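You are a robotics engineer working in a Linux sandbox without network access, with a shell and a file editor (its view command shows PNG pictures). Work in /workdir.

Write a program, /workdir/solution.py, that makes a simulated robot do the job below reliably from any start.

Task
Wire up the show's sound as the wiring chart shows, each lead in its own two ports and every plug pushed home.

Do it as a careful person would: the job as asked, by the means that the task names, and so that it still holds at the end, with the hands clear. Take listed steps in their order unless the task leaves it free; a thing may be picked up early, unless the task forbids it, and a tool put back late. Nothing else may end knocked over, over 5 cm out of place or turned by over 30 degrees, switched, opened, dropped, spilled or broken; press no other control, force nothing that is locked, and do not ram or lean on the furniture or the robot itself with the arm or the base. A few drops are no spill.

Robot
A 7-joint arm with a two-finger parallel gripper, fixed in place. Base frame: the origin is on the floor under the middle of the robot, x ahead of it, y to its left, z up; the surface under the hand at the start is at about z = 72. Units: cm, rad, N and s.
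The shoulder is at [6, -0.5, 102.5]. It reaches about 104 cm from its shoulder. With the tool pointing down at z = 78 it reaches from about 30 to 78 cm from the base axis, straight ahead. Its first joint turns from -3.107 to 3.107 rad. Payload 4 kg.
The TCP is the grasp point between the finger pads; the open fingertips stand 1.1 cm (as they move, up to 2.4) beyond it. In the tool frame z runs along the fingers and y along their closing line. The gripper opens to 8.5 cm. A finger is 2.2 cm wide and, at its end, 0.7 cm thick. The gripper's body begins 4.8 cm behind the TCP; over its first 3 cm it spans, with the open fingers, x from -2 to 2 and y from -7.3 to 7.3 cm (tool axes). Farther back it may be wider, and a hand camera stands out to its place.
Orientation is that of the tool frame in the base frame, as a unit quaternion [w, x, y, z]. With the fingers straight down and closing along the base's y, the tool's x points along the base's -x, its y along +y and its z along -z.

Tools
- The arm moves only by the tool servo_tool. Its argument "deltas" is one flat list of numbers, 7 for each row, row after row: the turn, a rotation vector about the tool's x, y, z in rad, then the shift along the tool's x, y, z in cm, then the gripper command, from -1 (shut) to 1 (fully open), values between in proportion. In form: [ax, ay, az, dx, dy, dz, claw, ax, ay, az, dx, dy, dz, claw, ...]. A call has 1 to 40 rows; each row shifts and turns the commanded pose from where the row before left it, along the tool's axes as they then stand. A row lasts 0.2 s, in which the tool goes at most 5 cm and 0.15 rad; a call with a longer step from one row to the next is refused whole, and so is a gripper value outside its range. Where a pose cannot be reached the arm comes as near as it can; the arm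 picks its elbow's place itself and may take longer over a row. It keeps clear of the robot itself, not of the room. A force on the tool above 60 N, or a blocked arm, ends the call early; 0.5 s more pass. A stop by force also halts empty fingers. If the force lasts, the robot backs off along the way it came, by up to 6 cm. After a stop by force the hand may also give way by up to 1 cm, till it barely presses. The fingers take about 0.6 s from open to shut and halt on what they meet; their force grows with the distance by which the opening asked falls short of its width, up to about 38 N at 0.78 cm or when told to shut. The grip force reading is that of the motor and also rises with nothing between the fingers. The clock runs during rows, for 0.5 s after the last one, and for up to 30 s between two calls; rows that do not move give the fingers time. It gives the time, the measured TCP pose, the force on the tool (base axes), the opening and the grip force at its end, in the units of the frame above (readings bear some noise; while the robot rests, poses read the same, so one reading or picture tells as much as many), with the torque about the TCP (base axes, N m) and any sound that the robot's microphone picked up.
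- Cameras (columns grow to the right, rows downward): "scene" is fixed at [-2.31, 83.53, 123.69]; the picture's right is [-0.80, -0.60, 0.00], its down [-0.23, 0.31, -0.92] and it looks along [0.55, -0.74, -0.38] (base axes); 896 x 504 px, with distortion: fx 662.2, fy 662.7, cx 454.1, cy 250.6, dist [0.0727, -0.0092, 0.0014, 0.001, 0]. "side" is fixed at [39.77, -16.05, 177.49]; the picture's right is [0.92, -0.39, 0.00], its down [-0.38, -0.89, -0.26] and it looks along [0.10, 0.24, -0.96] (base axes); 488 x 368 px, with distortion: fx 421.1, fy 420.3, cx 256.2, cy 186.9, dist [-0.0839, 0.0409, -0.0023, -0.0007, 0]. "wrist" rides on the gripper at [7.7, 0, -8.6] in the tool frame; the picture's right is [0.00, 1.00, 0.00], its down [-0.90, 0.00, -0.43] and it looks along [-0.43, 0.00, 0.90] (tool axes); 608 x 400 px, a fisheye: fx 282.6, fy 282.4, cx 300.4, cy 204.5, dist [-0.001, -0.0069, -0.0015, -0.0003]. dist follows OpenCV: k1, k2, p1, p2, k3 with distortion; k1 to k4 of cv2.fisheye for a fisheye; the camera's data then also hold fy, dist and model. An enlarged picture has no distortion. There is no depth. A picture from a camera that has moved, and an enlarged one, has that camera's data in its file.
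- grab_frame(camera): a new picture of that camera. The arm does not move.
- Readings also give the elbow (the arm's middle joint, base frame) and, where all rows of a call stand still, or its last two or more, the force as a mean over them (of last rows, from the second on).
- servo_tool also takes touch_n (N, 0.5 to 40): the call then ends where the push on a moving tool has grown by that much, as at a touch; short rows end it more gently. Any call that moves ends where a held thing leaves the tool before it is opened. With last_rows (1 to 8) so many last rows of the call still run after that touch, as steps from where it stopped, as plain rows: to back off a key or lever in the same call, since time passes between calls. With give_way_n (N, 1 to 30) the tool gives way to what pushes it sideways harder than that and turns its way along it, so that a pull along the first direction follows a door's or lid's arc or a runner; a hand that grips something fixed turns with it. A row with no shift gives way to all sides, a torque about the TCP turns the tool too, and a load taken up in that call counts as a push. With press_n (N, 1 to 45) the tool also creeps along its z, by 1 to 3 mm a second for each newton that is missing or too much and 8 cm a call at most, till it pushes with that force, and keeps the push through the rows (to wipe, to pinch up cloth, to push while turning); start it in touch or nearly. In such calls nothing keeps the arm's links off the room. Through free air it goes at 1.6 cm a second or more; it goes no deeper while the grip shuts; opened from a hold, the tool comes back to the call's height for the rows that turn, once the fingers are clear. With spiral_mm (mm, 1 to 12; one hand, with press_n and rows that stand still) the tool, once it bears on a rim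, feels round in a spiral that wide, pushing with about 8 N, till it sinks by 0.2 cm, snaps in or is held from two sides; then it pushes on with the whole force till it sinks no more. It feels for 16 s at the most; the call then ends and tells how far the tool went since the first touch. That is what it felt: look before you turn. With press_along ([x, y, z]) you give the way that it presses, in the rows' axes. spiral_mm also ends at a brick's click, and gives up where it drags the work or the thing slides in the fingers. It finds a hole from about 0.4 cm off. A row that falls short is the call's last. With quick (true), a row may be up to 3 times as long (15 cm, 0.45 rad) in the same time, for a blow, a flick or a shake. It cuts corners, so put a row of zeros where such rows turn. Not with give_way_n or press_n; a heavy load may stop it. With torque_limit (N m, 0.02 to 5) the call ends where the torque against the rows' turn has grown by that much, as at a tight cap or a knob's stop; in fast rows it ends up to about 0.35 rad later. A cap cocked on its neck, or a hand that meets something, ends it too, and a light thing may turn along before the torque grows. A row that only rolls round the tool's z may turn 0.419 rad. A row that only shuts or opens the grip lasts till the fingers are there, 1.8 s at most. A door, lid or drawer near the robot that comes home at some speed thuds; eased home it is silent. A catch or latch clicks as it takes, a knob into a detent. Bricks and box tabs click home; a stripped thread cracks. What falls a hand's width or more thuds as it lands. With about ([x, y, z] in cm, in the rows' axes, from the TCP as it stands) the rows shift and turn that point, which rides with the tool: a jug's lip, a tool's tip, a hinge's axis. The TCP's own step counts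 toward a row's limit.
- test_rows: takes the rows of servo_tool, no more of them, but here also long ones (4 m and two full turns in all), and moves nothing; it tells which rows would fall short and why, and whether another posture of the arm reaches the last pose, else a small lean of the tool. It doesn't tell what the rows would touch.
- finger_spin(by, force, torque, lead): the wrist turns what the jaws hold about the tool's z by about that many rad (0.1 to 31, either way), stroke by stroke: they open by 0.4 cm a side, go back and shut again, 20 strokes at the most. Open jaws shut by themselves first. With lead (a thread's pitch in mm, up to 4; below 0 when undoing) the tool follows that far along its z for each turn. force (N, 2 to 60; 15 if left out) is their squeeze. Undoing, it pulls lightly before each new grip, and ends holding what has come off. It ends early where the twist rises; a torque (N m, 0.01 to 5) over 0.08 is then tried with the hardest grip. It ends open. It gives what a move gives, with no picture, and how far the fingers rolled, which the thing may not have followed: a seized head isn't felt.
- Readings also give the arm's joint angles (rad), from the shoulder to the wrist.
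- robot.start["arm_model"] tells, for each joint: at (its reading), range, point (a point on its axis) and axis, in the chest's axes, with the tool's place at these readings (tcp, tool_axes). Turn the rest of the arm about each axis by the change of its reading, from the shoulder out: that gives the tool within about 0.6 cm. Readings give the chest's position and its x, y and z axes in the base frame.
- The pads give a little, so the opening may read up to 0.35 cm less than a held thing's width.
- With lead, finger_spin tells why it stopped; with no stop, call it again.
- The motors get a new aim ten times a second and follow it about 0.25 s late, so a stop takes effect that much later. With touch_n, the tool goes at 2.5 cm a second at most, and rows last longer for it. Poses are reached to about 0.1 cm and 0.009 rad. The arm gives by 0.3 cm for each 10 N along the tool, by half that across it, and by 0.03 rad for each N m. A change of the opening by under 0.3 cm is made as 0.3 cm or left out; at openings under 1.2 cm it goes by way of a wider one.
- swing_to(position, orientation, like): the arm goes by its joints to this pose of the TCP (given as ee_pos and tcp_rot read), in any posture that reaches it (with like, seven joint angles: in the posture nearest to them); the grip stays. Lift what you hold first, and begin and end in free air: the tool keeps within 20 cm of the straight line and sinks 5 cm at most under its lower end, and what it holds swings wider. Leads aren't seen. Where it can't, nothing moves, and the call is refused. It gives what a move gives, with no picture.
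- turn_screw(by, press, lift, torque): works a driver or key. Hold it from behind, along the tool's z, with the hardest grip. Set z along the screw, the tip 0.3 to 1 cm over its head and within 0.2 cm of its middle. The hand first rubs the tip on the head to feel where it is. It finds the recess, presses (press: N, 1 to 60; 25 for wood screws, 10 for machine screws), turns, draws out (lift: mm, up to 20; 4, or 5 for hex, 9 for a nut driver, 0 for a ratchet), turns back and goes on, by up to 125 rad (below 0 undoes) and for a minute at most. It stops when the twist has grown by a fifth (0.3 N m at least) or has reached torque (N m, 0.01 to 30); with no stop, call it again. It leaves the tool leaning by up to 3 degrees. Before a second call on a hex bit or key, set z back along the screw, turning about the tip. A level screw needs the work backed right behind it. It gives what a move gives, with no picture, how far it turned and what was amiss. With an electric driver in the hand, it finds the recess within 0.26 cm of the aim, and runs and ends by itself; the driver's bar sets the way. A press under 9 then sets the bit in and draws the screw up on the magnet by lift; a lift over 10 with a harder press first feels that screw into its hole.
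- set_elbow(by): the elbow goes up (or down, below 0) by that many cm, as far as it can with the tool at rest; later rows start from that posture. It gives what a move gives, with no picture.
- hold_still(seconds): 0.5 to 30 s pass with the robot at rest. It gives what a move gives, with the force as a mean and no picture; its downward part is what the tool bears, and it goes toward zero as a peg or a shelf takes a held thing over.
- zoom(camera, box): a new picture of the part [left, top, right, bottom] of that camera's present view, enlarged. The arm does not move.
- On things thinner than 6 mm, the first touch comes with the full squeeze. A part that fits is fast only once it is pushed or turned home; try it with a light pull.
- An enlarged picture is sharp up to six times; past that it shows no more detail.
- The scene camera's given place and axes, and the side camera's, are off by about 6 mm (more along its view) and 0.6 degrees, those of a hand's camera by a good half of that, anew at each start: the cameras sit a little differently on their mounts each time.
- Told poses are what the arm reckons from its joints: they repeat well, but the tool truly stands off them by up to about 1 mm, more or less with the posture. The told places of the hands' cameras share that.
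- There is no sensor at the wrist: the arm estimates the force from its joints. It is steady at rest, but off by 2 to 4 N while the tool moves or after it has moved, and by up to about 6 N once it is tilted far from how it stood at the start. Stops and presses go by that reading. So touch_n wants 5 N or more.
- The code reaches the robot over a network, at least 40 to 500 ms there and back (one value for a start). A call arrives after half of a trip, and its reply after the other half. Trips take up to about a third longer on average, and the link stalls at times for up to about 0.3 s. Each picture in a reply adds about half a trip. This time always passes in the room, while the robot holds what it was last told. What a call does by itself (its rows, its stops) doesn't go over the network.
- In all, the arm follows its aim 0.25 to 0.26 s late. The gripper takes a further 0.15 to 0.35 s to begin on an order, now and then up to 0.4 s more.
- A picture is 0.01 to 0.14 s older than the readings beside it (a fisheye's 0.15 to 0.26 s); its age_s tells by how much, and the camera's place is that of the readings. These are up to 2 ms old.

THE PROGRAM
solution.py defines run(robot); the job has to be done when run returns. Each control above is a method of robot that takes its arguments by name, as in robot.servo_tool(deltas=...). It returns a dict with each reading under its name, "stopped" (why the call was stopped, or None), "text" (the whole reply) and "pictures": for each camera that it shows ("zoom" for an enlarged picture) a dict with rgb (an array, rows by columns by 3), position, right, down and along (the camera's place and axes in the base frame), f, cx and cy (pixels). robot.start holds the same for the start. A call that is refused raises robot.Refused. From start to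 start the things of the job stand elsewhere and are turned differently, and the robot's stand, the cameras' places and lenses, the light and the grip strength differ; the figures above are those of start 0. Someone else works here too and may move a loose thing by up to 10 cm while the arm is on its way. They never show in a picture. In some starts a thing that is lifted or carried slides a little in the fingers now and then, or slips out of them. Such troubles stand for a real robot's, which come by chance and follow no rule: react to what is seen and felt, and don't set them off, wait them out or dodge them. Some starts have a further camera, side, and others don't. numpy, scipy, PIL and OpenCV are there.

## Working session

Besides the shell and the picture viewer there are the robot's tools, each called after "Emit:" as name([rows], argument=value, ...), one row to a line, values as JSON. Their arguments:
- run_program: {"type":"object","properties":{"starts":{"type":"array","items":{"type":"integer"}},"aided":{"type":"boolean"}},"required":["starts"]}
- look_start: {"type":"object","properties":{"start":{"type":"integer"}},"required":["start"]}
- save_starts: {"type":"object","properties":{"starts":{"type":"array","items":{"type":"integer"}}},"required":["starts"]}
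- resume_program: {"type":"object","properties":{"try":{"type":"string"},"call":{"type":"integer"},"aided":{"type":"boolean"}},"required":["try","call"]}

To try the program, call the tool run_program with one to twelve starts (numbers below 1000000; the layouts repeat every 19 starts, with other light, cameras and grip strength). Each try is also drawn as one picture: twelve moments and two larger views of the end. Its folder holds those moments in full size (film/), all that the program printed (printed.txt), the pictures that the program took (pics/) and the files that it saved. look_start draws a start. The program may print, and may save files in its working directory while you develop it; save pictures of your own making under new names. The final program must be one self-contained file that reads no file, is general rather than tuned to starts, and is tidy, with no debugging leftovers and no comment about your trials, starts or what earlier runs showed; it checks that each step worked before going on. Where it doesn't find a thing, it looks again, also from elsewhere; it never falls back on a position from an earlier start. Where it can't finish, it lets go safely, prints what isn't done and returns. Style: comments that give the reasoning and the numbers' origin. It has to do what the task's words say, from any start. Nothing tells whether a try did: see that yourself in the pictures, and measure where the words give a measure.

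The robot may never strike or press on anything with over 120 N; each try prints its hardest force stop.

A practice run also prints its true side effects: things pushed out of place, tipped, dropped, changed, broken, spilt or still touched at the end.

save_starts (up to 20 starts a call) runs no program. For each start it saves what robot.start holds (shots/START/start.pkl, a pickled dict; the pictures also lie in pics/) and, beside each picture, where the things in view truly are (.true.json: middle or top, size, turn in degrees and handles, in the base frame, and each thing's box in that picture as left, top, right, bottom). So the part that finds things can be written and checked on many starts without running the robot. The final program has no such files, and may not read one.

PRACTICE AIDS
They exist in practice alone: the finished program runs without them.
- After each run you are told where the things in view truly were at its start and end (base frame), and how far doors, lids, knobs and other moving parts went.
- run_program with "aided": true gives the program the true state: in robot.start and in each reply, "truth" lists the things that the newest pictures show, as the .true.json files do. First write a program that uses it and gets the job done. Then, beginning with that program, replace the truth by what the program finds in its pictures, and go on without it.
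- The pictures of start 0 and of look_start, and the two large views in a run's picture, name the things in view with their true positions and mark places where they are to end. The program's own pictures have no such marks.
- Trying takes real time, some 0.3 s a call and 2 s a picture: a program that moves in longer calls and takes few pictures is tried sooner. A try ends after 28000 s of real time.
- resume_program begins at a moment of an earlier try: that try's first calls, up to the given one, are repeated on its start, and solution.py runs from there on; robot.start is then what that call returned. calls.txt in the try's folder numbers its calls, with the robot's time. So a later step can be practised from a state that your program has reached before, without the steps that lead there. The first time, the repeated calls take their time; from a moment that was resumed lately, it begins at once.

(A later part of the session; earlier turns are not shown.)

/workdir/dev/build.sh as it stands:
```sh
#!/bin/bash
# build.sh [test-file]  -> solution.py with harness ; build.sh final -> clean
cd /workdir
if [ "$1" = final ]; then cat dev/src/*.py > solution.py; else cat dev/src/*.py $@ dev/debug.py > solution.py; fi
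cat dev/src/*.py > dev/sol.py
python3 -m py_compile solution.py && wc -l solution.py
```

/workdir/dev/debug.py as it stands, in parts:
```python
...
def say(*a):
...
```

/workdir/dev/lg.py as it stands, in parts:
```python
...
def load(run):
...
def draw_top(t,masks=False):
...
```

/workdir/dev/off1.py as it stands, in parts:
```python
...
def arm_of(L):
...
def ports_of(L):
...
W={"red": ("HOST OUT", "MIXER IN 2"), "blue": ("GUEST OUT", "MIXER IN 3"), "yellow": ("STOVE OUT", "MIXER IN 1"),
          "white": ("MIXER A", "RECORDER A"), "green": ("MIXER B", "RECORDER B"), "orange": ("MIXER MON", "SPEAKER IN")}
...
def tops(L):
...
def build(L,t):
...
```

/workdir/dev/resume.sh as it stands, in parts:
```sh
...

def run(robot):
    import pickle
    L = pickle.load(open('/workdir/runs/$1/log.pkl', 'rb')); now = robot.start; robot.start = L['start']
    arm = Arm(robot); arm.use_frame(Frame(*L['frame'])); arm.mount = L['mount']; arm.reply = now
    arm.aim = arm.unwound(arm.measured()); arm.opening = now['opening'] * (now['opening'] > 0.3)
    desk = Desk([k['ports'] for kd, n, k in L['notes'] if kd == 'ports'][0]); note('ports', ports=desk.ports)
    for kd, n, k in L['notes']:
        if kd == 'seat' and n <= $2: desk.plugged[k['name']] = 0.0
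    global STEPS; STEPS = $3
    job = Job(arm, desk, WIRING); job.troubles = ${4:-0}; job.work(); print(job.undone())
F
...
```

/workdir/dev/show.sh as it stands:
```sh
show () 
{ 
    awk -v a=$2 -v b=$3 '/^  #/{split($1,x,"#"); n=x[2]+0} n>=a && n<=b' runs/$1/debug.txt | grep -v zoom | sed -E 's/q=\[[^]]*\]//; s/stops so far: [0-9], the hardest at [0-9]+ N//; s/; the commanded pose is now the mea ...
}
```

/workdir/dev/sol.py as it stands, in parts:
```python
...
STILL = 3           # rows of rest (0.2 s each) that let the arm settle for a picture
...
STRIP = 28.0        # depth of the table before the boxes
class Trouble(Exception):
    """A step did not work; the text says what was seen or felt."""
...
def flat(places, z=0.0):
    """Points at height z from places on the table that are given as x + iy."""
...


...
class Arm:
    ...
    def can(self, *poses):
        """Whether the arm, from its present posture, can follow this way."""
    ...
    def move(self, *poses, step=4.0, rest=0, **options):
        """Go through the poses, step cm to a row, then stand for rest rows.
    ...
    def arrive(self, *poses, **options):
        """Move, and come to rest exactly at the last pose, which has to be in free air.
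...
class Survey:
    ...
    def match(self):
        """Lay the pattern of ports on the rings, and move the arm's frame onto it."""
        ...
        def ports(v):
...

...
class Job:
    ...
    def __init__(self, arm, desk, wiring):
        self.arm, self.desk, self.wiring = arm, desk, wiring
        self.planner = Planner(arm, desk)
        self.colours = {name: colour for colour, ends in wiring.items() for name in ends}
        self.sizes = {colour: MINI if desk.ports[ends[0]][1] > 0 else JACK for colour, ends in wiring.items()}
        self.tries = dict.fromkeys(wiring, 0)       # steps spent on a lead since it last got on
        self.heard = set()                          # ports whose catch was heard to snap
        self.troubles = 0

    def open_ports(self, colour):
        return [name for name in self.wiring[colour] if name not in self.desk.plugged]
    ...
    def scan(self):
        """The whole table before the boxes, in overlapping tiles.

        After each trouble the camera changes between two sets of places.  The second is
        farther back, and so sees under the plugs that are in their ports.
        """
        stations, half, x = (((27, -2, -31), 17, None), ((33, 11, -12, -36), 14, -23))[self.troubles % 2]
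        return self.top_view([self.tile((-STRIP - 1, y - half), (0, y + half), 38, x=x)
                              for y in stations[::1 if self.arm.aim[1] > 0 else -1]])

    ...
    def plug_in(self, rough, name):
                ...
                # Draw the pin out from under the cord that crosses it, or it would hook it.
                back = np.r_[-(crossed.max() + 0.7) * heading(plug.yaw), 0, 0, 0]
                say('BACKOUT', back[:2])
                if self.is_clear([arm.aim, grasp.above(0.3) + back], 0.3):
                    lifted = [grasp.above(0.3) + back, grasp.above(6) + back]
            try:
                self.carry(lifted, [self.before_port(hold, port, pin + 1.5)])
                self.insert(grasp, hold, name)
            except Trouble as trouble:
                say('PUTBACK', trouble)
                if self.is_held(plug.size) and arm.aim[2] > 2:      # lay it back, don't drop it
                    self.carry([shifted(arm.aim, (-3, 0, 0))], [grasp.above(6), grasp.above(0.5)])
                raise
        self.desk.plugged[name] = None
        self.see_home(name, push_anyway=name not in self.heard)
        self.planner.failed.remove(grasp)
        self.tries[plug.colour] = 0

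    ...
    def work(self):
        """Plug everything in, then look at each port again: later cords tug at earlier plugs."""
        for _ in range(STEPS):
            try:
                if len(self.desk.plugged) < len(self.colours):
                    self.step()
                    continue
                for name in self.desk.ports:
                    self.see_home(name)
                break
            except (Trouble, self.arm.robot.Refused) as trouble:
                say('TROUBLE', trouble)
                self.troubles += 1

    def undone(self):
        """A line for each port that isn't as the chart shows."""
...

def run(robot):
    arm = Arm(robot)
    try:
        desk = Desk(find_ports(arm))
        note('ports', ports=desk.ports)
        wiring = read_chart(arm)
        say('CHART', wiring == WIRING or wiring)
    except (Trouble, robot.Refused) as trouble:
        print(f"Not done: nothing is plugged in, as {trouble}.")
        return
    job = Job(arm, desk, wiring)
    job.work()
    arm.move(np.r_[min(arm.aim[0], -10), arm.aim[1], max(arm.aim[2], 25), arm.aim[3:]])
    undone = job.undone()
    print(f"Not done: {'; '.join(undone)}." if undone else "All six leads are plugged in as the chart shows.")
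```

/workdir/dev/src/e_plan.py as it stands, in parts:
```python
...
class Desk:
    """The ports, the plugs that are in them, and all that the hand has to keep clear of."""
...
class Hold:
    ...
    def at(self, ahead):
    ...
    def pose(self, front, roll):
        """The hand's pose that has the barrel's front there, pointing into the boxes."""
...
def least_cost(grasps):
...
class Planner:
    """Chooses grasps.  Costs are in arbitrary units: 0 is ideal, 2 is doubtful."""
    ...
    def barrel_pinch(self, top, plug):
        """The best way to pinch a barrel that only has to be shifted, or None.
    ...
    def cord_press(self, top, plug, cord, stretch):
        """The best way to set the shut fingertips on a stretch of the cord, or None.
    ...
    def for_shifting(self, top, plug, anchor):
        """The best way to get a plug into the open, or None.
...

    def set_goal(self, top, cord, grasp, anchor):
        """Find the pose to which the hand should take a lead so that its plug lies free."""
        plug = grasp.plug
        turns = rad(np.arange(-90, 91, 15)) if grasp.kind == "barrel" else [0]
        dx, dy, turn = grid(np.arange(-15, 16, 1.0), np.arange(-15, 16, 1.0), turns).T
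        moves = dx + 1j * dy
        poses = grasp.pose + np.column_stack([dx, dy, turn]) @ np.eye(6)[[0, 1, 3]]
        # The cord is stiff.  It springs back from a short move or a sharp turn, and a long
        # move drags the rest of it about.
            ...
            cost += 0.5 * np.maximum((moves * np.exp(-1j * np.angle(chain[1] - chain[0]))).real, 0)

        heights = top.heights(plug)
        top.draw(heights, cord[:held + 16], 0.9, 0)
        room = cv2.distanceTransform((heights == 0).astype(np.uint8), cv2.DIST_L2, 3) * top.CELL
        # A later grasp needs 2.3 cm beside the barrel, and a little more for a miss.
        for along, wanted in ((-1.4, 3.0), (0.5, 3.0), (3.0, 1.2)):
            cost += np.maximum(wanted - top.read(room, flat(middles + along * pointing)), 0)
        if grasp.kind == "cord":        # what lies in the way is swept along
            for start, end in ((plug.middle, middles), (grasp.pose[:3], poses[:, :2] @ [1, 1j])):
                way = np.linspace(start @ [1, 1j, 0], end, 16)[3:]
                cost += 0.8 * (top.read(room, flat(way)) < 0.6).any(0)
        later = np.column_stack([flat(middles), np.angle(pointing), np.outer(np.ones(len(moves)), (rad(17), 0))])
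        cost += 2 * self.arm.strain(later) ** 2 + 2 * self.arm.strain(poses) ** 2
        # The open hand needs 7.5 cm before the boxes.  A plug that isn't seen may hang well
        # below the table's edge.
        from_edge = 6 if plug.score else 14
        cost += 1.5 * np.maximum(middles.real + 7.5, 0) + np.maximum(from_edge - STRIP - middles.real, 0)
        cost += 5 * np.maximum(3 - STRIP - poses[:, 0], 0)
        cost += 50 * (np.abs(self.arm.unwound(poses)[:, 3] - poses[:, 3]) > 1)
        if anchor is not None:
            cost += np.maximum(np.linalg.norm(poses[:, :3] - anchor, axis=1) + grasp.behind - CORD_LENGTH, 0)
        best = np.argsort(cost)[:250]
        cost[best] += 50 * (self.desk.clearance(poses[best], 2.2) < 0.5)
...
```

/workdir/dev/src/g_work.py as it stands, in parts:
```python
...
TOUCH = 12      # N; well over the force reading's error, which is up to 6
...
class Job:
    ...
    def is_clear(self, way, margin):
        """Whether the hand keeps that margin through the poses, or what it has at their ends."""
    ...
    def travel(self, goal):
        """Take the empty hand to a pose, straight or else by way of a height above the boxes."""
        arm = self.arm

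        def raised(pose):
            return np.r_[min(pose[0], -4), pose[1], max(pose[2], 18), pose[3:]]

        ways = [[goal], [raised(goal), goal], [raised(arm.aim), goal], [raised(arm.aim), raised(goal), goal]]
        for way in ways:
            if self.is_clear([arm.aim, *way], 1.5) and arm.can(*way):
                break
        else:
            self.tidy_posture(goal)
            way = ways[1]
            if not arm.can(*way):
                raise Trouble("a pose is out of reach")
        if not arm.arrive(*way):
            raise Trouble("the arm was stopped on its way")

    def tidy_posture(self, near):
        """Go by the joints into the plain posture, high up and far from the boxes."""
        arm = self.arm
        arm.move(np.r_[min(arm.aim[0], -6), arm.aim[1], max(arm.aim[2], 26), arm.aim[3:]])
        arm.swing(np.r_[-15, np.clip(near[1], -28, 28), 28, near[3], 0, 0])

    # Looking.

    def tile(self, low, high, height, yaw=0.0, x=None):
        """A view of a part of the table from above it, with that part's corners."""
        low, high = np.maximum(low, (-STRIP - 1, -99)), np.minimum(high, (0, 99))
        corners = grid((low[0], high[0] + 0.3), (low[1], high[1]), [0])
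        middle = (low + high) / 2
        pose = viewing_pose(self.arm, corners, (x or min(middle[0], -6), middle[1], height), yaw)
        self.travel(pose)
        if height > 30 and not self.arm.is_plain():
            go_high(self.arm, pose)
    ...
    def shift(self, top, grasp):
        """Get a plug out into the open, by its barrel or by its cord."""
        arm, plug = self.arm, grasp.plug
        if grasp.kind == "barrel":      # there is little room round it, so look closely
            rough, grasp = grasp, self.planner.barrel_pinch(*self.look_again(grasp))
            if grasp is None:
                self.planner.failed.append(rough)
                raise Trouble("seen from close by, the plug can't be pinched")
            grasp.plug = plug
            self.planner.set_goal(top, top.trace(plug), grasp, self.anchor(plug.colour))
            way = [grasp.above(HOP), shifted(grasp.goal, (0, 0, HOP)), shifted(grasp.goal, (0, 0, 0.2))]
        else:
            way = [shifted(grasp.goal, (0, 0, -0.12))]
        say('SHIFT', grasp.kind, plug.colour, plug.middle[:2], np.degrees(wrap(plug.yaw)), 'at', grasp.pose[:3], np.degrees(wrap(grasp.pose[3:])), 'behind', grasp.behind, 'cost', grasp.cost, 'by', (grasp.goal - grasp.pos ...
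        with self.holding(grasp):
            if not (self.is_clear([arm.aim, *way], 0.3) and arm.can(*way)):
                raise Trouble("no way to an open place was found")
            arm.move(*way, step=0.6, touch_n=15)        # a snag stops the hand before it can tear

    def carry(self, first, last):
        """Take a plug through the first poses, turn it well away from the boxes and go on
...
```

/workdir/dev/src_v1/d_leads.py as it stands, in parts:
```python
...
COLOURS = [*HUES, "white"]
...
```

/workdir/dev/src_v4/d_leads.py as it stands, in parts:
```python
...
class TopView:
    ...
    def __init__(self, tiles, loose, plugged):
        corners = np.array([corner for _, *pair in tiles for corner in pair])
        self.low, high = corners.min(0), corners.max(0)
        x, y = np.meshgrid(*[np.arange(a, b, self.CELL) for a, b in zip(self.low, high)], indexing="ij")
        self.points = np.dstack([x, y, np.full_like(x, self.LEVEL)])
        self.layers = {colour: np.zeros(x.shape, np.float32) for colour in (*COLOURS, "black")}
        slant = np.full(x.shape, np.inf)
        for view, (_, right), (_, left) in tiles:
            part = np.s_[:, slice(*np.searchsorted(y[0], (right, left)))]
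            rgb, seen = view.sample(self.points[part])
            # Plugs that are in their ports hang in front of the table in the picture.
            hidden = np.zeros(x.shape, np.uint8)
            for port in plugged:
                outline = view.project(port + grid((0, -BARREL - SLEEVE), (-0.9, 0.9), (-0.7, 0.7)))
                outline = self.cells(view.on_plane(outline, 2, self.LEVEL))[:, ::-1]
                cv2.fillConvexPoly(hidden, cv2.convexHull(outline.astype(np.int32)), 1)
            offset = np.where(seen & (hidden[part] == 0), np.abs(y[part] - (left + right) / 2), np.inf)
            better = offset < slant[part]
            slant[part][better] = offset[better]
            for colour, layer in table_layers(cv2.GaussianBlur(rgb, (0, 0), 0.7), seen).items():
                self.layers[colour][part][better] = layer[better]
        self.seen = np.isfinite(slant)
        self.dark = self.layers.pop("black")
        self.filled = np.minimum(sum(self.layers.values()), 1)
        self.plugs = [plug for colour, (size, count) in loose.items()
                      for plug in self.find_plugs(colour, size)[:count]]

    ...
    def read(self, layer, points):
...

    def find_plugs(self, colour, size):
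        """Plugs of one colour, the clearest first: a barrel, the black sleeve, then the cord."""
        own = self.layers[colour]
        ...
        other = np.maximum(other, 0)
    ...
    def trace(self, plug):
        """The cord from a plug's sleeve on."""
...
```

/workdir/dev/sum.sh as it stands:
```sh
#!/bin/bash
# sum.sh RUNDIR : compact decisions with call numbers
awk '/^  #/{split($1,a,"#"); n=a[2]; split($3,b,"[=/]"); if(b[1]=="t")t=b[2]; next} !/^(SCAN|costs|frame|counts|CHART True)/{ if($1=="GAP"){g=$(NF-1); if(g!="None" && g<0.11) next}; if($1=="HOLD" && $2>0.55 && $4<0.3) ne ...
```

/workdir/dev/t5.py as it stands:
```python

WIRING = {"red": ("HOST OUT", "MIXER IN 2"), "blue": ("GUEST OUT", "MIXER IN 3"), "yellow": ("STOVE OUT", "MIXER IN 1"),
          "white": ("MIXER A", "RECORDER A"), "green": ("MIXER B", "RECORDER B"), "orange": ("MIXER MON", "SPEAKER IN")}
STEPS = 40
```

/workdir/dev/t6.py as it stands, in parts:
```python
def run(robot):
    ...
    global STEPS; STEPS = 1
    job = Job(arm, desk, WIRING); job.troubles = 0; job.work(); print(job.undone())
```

```bash
cd /workdir; cp -r dev/src dev/src_v5; python3 - <<'E'
def sub(f,a,b):
    p='dev/src/'+f; s=open(p).read(); assert s.count(a)==1,(f,a,s.count(a)); open(p,'w').write(s.replace(a,b))
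sub('e_plan.py','''        if grasp.kind == "cord":        # what lies in the way is swept along
            for start, end in ((plug.middle, middles), (grasp.pose[:3], poses[:, :2] @ [1, 1j])):
                way = np.linspace(start @ [1, 1j, 0], end, 16)[3:]
                cost += 0.8 * (top.read(room, flat(way)) < 0.6).any(0)
''','''        if grasp.kind == "cord":
            # What lies in the way is swept along, and in time it may wind round the fingers.
            for start, end, per_cm in ((plug.middle, middles, 0), (grasp.pose[:3], poses[:, :2] @ [1, 1j], 0.3)):
                way = np.linspace(start @ [1, 1j, 0], end, 16)[3:]
                met = np.maximum.accumulate(top.read(room, flat(way)) < 0.6)
                cost += 0.8 * met[-1] + per_cm * np.abs(moves) * met.sum(0) / 16
        cost += 2 * self.edge_risk(top, plug, cord, held, moves)
''')
sub('e_plan.py','''    def set_goal(self, top, cord, grasp, anchor):''','''    def edge_risk(self, top, plug, cord, held, moves):
        """For each move of a cord by its point held, how many cm it would push another lead
        on into the table's outer third.  One with neither end in a port might fall off."""
        others = sum(top.layers[colour] for colour in top.untied - {plug.colour}) + np.zeros_like(top.filled)
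        others = cv2.dilate(others, np.ones((9, 9)))
        # The plug's side goes all the way; on the other side the move dies away in 25 cm.
        number = np.arange(0, min(len(cord), held + 40), 4)
        starts = np.r_[plug.at(np.array([0, 2.5])), cord[number]] @ [1, 1j, 0]
        moves, same = np.unique(moves, return_inverse=True)
        ends = starts + np.outer(moves, np.r_[1, 1, np.minimum(1 - (number - held) / 50, 1)])
        way = np.linspace(starts, ends, 16)
        pushed = np.clip(np.minimum(way.real, -2 / 3 * STRIP) - ends.real, 0, None)
        return (pushed * (top.read(others, flat(way)) > 0.5)).max((0, 2))[same]

    def set_goal(self, top, cord, grasp, anchor):''')
sub('d_leads.py','''        self.filled = np.minimum(sum(self.layers.values()), 1)
''','''        self.filled = np.minimum(sum(self.layers.values()), 1)
        self.untied = {colour for colour, (_, count) in loose.items() if count == 2}
''')
sub('g_work.py','''        if not arm.arrive(*way):
            raise Trouble("the arm was stopped on its way")
''','''        if not arm.arrive(*way):
            self.rise()
            raise Trouble("the arm was stopped on its way")

    def rise(self):
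        """Lift the empty hand gently, to a height that no cord reaches from its ports.

        A loop of cord can catch round the fingertips, and a pull only tightens it.  It drops
        off when the hand goes low and towards the ports, which gives it slack.
        """
        arm = self.arm
        for aside in (0, -6, 12, -6):
            arm.move(np.r_[min(arm.aim[0], -8), arm.aim[1], max(arm.aim[2], 26), arm.aim[3:]], step=2, touch_n=TOUCH)
            slack = np.r_[-10, arm.aim[1] + aside, 7, arm.aim[3], 0, 0]
            if not (arm.reply["stopped"] and self.is_clear([arm.aim, slack], 1.0) and arm.can(slack)):
                return
            say('SLACK')
            arm.move(slack, rest=STILL)
''')
sub('g_work.py','''            arm.move(*way, step=0.6, touch_n=15)        # a snag stops the hand before it can tear
''','''            arm.move(*way, step=0.6, touch_n=15)        # a snag stops the hand before it can tear
        self.rise()
''')
E
cat > dev/off5.py <<'F'
from off1 import *
import re
def shifts(r):
    n=0
    for l in open(r+'/debug.txt'):
        m=re.match(r'  #(\d+)',l)
        if m:n=int(m[1])
        elif l.startswith('SHIFT'):yield n,l
for r in sys.argv[1:]:
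  L=load(r);arm=arm_of(L);desk=Desk(ports_of(L));P=Planner(arm,desk);T=tops(L)
  for n,l in shifts(r):
    t=[t for t in T if t[0]<=n and len(t[1])>1][-1];desk.plugged=t[2];top=build(L,t);c=l.split()[2]
    an=[desk.ports[k] for k in W[c] if k in t[2]]
    s=least_cost([P.for_shifting(top,p,an[0] if an else None) for p in top.plugs if p.colour==c])
    if s is None: continue
    o=s.goal-s.pose;old=re.search(r'behind (\S+) cost (\S+) by \[(.*)\]',l)
    same=l.split()[1]==s.kind and np.abs(np.array(old[3].split(),float)-o[:2]).max()<2.5
    print(r[5:],n,c,'same' if same else 'OLD %s b%s c%s [%s] NEW %s(%.0f,%.0f) b%.1f c%.1f >%.0f,%.0f,%.0f'%(l.split()[1],old[1],old[2],' '.join(old[3].split()),s.kind,*s.plug.middle[:2],s.behind,s.cost,o[0],o[1],np.degrees(o[3])),flush=True)
F
dev/build.sh dev/t5.py; (timeout 560 python3 dev/off5.py runs/023_start* > /tmp/a.txt 2>&1 &  timeout 560 python3 dev/off5.py runs/021_start* > /tmp/b.txt 2>&1; wait); cat /tmp/a.txt /tmp/b.txt | grep -v same; cat /tmp/a.txt /tmp/b.txt | grep -c same
```

```text
1818 solution.py
023_start22 187 yellow OLD cord b10.4 c2.03 [-10. -4.] NEW barrel(-2,13) b0.0 c2.8 >-6,1,15
023_start25 217 red OLD cord b5.4 c1.96 [0. -4.] NEW cord(-9,9) b9.9 c1.5 >-8,0,0
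023_start25 342 yellow OLD cord b3.9 c2.11 [-4. -7.] NEW cord(-9,12) b3.9 c1.7 >-10,-12,0
023_start26 61 green OLD barrel b0.0 c0.84 [-3. -2.] NEW barrel(-5,-15) b0.0 c0.8 >-3,2,0
023_start26 329 red OLD cord b3.9 c1.85 [-8. -10.] NEW cord(-14,18) b3.9 c2.3 >-3,-5,0
023_start29 382 red OLD cord b3.9 c1.87 [-2. -3.] NEW barrel(-11,36) b0.0 c1.0 >1,-4,0
023_start29 649 red OLD cord b9.9 c1.91 [-4. -2.] NEW cord(-8,43) b12.9 c2.0 >-11,3,0
021_start14 297 red OLD cord b5.4 c1.71 [-2. -9.] NEW cord(-16,17) b6.9 c2.1 >0,-5,0
021_start14 316 red OLD cord b3.9 c1.21 [-1. -4.] NEW cord(-16,8) b3.9 c1.0 >3,-2,0
021_start14 388 blue OLD cord b5.9 c2.13 [12. -5.] NEW cord(-22,9) b5.9 c2.0 >3,-2,0
021_start15 196 green OLD cord b5.4 c2.41 [-14. 1.] NEW cord(-1,-15) b5.4 c3.1 >-4,2,0
021_start15 438 red OLD cord b7.9 c1.73 [-7. 6.] NEW cord(-19,21) b7.9 c2.1 >0,11,0
021_start16 94 green OLD cord b3.9 c1.75 [-10. 0.] NEW barrel(-3,-15) b0.0 c2.6 >-10,1,0
021_start16 169 yellow OLD cord b3.9 c1.58 [-4. -4.] NEW barrel(-3,13) b0.0 c1.8 >-4,-4,0
021_start16 291 orange OLD cord b3.9 c0.91 [0. 5.] NEW cord(-14,2) b3.9 c0.9 >2,-3,0
021_start30 175 yellow OLD cord b6.4 c1.83 [-5. -13.] NEW barrel(-3,15) b0.0 c2.3 >-5,-9,0
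56
```

```bash
cd /workdir; python3 - <<'E'
def sub(f,a,b):
    p='dev/src/'+f; s=open(p).read(); assert s.count(a)==1,(f,a,s.count(a)); open(p,'w').write(s.replace(a,b))
sub('e_plan.py','''        if grasp.kind == "cord":
            # What lies in the way is swept along, and in time it may wind round the fingers.
            for start, end, per_cm in ((plug.middle, middles, 0), (grasp.pose[:3], poses[:, :2] @ [1, 1j], 0.3)):
                way = np.linspace(start @ [1, 1j, 0], end, 16)[3:]
                met = np.maximum.accumulate(top.read(room, flat(way)) < 0.6)
                cost += 0.8 * met[-1] + per_cm * np.abs(moves) * met.sum(0) / 16
''','''        if grasp.kind == "cord":        # what lies in the way is swept along
            for start, end in ((plug.middle, middles), (grasp.pose[:3], poses[:, :2] @ [1, 1j])):
                way = flat(np.linspace(start @ [1, 1j, 0], end, 16)[3:])
                cost += 0.8 * (top.read(room, way) < 0.6).any(0)
            # A cord that is held at both ends may then wind round the fingers.
            met = np.maximum.accumulate(top.read(top.leads_with(0), way) > 0.5)
            cost += 0.5 * np.abs(moves) * met.sum(0) / 16
''')
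sub('e_plan.py','''        others = sum(top.layers[colour] for colour in top.untied - {plug.colour}) + np.zeros_like(top.filled)
        others = cv2.dilate(others, np.ones((9, 9)))
''','''        others = top.leads_with(2, but=plug.colour)
''')
sub('d_leads.py','''        self.untied = {colour for colour, (_, count) in loose.items() if count == 2}
''','''        self.loose_ends = {colour: loose[colour][1] if colour in loose else 0 for colour in COLOURS}
''')
sub('d_leads.py','''    def find_plugs(self, colour, size):''','''    def leads_with(self, loose_ends, but=None):
        """A layer of the leads that have so many loose ends, widened by 0.5 cm."""
        layers = [self.layers[colour] for colour in COLOURS if self.loose_ends[colour] == loose_ends and colour != but]
        return cv2.dilate(np.max([0 * self.filled, *layers], 0), np.ones((15, 15)))

    def find_plugs(self, colour, size):''')
E
dev/build.sh dev/t5.py; (timeout 560 python3 dev/off5.py runs/023_start* > /tmp/a.txt 2>&1 &  timeout 560 python3 dev/off5.py runs/021_start* > /tmp/b.txt 2>&1; wait); cat /tmp/a.txt /tmp/b.txt | grep -v same; cat /tmp/a.txt /tmp/b.txt | grep -c same
cat > dev/off6.py <<'F'
from off1 import *
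r,n,c=sys.argv[1:4];L=load(r);arm=arm_of(L);desk=Desk(ports_of(L));P=Planner(arm,desk)
t=[t for t in tops(L) if t[0]<=int(n) and len(t[1])>1][-1];desk.plugged=t[2];top=build(L,t);an=[desk.ports[k] for k in W[c] if k in t[2]]
im=draw_top(top,False)
for p in top.plugs:
    if p.colour!=c: continue
    cord=top.trace(p)
    for g in [P.cord_press(top,p,cord,s) for s in ((3,9),(9,25),(25,50))]+[P.barrel_pinch(top,p)]:
        if g:
            c0=g.cost;P.set_goal(top,cord,g,an[0] if an else None);print(p.middle[:2].round(1),len(cord),g.kind,g.behind,g.pose[:2].round(1),round(c0,2),round(g.cost,2),(g.goal-g.pose)[:2])
F
python3 dev/off6.py runs/023_start20 336 red
```

```text
1823 solution.py
023_start20 336 red OLD cord b3.9 c2.24 [-2. -8.] NEW cord(-16,17) b3.9 c3.2 >3,-2,0
023_start22 187 yellow OLD cord b10.4 c2.03 [-10. -4.] NEW barrel(-2,13) b0.0 c2.8 >-6,1,15
023_start25 217 red OLD cord b5.4 c1.96 [0. -4.] NEW cord(-9,9) b9.9 c1.5 >-8,0,0
023_start25 342 yellow OLD cord b3.9 c2.11 [-4. -7.] NEW cord(-9,12) b3.9 c2.2 >-10,-13,0
023_start26 61 green OLD barrel b0.0 c0.84 [-3. -2.] NEW barrel(-5,-15) b0.0 c0.8 >-3,2,0
023_start26 329 red OLD cord b3.9 c1.85 [-8. -10.] NEW cord(-14,18) b3.9 c2.6 >-3,-5,0
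023_start26 529 white OLD cord b3.9 c0.86 [2. 3.] NEW cord(-22,-10) b3.9 c0.9 >3,-2,0
023_start29 382 red OLD cord b3.9 c1.87 [-2. -3.] NEW barrel(-11,36) b0.0 c1.0 >1,-4,0
023_start29 632 red OLD cord b13.4 c2.02 [-1. -4.] NEW cord(-8,43) b13.4 c2.1 >-5,-1,0
023_start29 649 red OLD cord b9.9 c1.91 [-4. -2.] NEW cord(-8,43) b12.9 c2.0 >-11,3,0
021_start14 297 red OLD cord b5.4 c1.71 [-2. -9.] NEW cord(-16,17) b6.9 c2.1 >0,-5,0
021_start14 316 red OLD cord b3.9 c1.21 [-1. -4.] NEW cord(-16,8) b3.9 c1.0 >3,-2,0
021_start14 388 blue OLD cord b5.9 c2.13 [12. -5.] NEW cord(-22,9) b5.9 c2.0 >3,-2,0
021_start15 438 red OLD cord b7.9 c1.73 [-7. 6.] NEW cord(-19,21) b7.9 c2.1 >0,11,0
021_start16 169 yellow OLD cord b3.9 c1.58 [-4. -4.] NEW barrel(-3,13) b0.0 c1.8 >-4,-4,0
021_start16 291 orange OLD cord b3.9 c0.91 [0. 5.] NEW cord(-14,2) b3.9 c0.9 >2,-3,0
021_start30 175 yellow OLD cord b6.4 c1.83 [-5. -13.] NEW barrel(-3,15) b0.0 c2.3 >-5,-9,0
55
[-16.   17.2] 97 cord 3.9 [-16.6  21.1] 0.93 3.17 [ 3. -2.]
[-16.   17.2] 97 cord 7.9 [-14.7  24.8] 1.96 6.61 [-1. -4.]
[-16.   17.2] 97 barrel -0.7 [-15.9  16.5] 5.39 5.92 [-2. -7.]
[-17.   17.2] 97 cord 3.9 [-16.5  21.1] 0.93 3.69 [-1. -7.]
[-17.   17.2] 97 cord 7.9 [-14.8  24.7] 1.97 6.06 [-1. -5.]
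[-17.   17.2] 97 barrel 0.7 [-17.   17.9] 9.4 9.95 [-1. -7.]
```

```bash
cd /workdir; sed -i 's/cost += 0.5 \* np.abs(moves) \* met.sum(0) \/ 16/cost += 0.3 * np.abs(moves) * met.sum(0) \/ 16/' dev/src/e_plan.py; dev/resume.sh 023_start20 345 14; sed -i 's/job.troubles = 0; job.work()/job.troubles = 0; job.rise(); job.work()/' dev/t6.py; dev/build.sh dev/t5.py dev/t6.py
```

```text
1834 solution.py
1834 solution.py
```

Emit:
resume_program(try="023_start20", call=345)

```text
start 20: the program ran to its end; ended at 729 s after 179 calls; force stops 0; side effects: none; picture: runs/026_start20/film.png
truly, at the start (base frame, cm): red lead middle [45.2, 68.8, 72.5]; red plug middle [37.6, 55.4, 72.6], turned -108.0 degrees; red plug middle [39.4, 55.7, 72.6], turned -140.0 degrees; blue lead middle [28.6, 58.6, 72.2]; blue plug middle [34.4, 44.7, 72.6], turned -150.0 degrees; blue plug middle [37.7, 46.6, 72.6], turned -150.0 degrees; yellow lead middle [42.7, 60.3, 72.3]; yellow plug middle [47.4, 45.9, 72.6], turned 30.0 degrees; yellow plug middle [50.7, 47.4, 72.6], turned 179.0 degrees; white lead middle [34.5, 18.8, 72.3]; white plug middle [29.9, 34.0, 72.7], turned 173.0 degrees; white plug middle [33.6, 34.6, 72.7], turned 16.0 degrees; green lead middle [45.7, 12.6, 72.4]; green plug middle [48.5, 28.4, 72.7], turned 172.0 degrees; green plug middle [51.9, 26.8, 72.7], turned 166.0 degrees; orange lead middle [44.0, 19.0, 72.3]
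truly, at the end (base frame, cm): red lead middle [39.7, 62.4, 73.6]; red plug middle [52.3, 46.9, 76.0], turned 90.0 degrees; red plug middle [52.3, 75.5, 76.0], turned -90.0 degrees; blue lead middle [42.9, 60.1, 74.2]; blue plug middle [52.3, 67.5, 76.0], turned -91.0 degrees; blue plug middle [52.3, 42.5, 76.0], turned -92.0 degrees; yellow lead middle [40.9, 60.7, 73.7]; yellow plug middle [52.3, 59.5, 76.0], turned -94.0 degrees; yellow plug middle [52.3, 51.3, 76.0], turned 112.0 degrees; white lead middle [39.0, 27.7, 73.9]; white plug middle [53.1, 19.2, 76.0], turned -78.0 degrees; white plug middle [53.1, 36.5, 76.0], turned 88.0 degrees; green lead middle [42.4, 16.9, 74.5]; green plug middle [53.1, 14.4, 76.0], turned 89.0 degrees; green plug middle [53.1, 32.1, 76.0], turned -85.0 degrees; orange lead middle [40.1, 15.2, 74.0]
[]
```

```bash
cd /workdir; source dev/show.sh; show 026_start20 1 8 200;  dev/sum.sh runs/026_start20 150
```

```text
 #1 servo t=491/13 [-18.62 13.18 26.14] [81. 0. 0.] F[-2. 2. -4.] o=0.00 {'touch_n': 12} 
 #3 servo t=494/16 [-24.27 23.97 26.66] [-0. 10. 15.] F[-2. -1. -1.] o=0.00 
 #6 servo t=497/19 [-20.27 -2.09 26.26] [-0. 10. 0.] F[-3. 2. -0.] o=0.00 
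#11 t502 SHIFT cord red [-13.6 13.1] -88.6 at [-13.6 17.0 0.2] [46.3 0 0] behind 3.9 cost 1.6 by [3 -2] 0.0
#34 t543 GRASP red HOST OUT [-10.2 11.5] [-10.4 12.0 0.3] [-68.4 17 0] 2.2 cost 0.2
#63 t585 GRASP red MIXER IN 2 [-15.5 13.7] [-15.6 14.2 0.3] [-70.1 17 0] 2.2 cost 0.2
#93 t627 GRASP white RECORDER A [-23.4 -6.2] [-23.3 -6.7 0.3] [99.3 17 0] 2.4 cost 0.0
#125 t674 GRASP white MIXER A [-19.4 -7.2] [-19.3 -7.7 0.3] [96.8 17 0] 2.4 cost 0.0
```

```bash
cd /workdir; dev/resume.sh 023_start20 347 2
```

```text
1834 solution.py
```

Emit:
resume_program(try="023_start20", call=347)

```text
start 20: the program ran to its end; ended at 549 s after 32 calls; force stops 0; side effects: none; picture: runs/027_start20/film.png
truly, at the start (base frame, cm): red lead middle [45.2, 68.8, 72.5]; red plug middle [37.6, 55.4, 72.6], turned -108.0 degrees; red plug middle [39.4, 55.7, 72.6], turned -140.0 degrees; blue lead middle [28.6, 58.6, 72.2]; blue plug middle [34.4, 44.7, 72.6], turned -150.0 degrees; blue plug middle [37.7, 46.6, 72.6], turned -150.0 degrees; yellow lead middle [42.7, 60.3, 72.3]; yellow plug middle [47.4, 45.9, 72.6], turned 30.0 degrees; yellow plug middle [50.7, 47.4, 72.6], turned 179.0 degrees; white lead middle [34.5, 18.8, 72.3]; white plug middle [29.9, 34.0, 72.7], turned 173.0 degrees; white plug middle [33.6, 34.6, 72.7], turned 16.0 degrees; green lead middle [45.7, 12.6, 72.4]; green plug middle [48.5, 28.4, 72.7], turned 172.0 degrees; green plug middle [51.9, 26.8, 72.7], turned 166.0 degrees; orange lead middle [44.0, 19.0, 72.3]
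truly, at the end (base frame, cm): red lead middle [33.9, 64.4, 72.5]; red plug middle [35.2, 47.9, 72.6], turned 17.0 degrees; red plug middle [40.0, 52.2, 72.7], turned -74.0 degrees; blue lead middle [39.4, 55.7, 74.3]; blue plug middle [52.3, 67.4, 76.0], turned -89.0 degrees; blue plug middle [52.3, 42.5, 76.0], turned -87.0 degrees; yellow lead middle [41.1, 60.9, 73.4]; yellow plug middle [52.3, 59.5, 76.0], turned -94.0 degrees; yellow plug middle [52.3, 51.3, 76.0], turned 107.0 degrees; white lead middle [34.5, 18.8, 72.3]; white plug middle [29.9, 34.0, 72.7], turned 170.0 degrees; white plug middle [33.6, 34.6, 72.7], turned 24.0 degrees; green lead middle [42.7, 16.7, 74.6]; green plug middle [53.1, 14.4, 76.0], turned 89.0 degrees; green plug middle [53.1, 32.1, 76.0], turned -86.0 degrees; orange lead middle [40.2, 14.9, 74.2]
['the red plug is not in HOST OUT', 'the red plug is not in MIXER IN 2', 'the white plug is not in MIXER A', 'the white plug is not in RECORDER A']
```

```bash
cd /workdir; source dev/show.sh; show 027_start20 1 14 200;  dev/sum.sh runs/027_start20 150
```

```text
 #2 servo t=488/4 [-21.2 18.45 11.39] [-2. 9. -0.] F[ 2. -3. -6.] o=0.00 stops so far: 2 | stopped in row 5: the arm was blocked
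 #3 servo t=490/9 [-19.9 17.77 14.57] [-3. 10. -1.] F[ 3. -1. -5.] o=0.00 {'touch_n': 12} stops so far: 2 | stopped in row 3: the force on the tool changed by as much as was asked; the commanded pose 
SLACK
 #5 servo t=492/11 [-10.48 18.1 7.04] [-2. -0. 0.] F[-3. 1. 1.] o=0.00 stops so far: 2
 #6 servo t=500/16 [-10.42 17.94 24.6 ] [-2. -0. 0.] F[-2. 1. -3.] o=0.00 {'touch_n': 12} out of reach, approached as far as the arm can: row 10 (row 10: joint 4 at its end (1 is at the shoulder); sho
TROUBLE the arm was stopped on its way
 #8 servo t=503/18 [-24.76 32.77 30.75] [ 0. 10. 30.] F[-4. 2. -2.] o=0.00 stops so far: 2
 #11 servo t=505/21 [-26.56 10.83 25.45] [-0. 20. -0.] F[-2. 1. -1.] o=0.00 stops so far: 2
 #14 servo t=508/23 [-26.65 -12.16 25.38] [-0. 20. -0.] F[-2. 4. -1.] o=0.00 stops so far: 2
#3 t490 SLACK
#6 t500 TROUBLE the arm was stopped on its way
#22 t521 SHIFT cord red [-15.2 12.8] -73.8 at [-16.5 16.4 0.2] [-22.8 0 0] behind 3.9 cost 2.1 by [-3 -4] 0.0
```

```bash
cd /workdir; python3 - <<'E'
def sub(f,a,b):
    p='dev/src/'+f; s=open(p).read(); assert s.count(a)==1,(f,a,s.count(a)); open(p,'w').write(s.replace(a,b))
sub('g_work.py','''        self.troubles = 0

''','''        self.troubles = []

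''')
sub('g_work.py','[self.troubles % 2]','[len(self.troubles) % 2]')
sub('g_work.py','''                self.troubles += 1
''','''                self.troubles.append(trouble)
''')
sub('g_work.py','''            except Trouble as trouble:
                say('PUTBACK', trouble)
''','''            except Trouble:
                say('PUTBACK')
''')
sub('g_work.py','''    undone = job.undone()
    print(f"Not done: {'; '.join(undone)}." if undone else "All six leads are plugged in as the chart shows.")''','''    undone = job.undone()
    if not undone:
        print("All six leads are plugged in as the chart shows.")
        return
    print(f"Not done: {'; '.join(undone)}.")
    if job.troubles:
        print(f"The last thing to go wrong was that {job.troubles[-1]}.")''')
E
sed -i 's/job.troubles = ${4:-0}/job.troubles = [0]*${4:-0}/' dev/resume.sh
cat > dev/build.sh <<'F'
#!/bin/bash
# build.sh [test-file]  -> solution.py with harness ; build.sh final -> clean
cd /workdir
if [ "$1" = final ]; then cat dev/src/*.py | grep -vE '^\s*(say|note)\(|global FIT' > solution.py; else cat dev/src/*.py $@ dev/debug.py > solution.py; fi
cat dev/src/*.py > dev/sol.py
python3 -m py_compile solution.py && wc -l solution.py
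F
dev/build.sh dev/t5.py
```

```text
1828 solution.py
```

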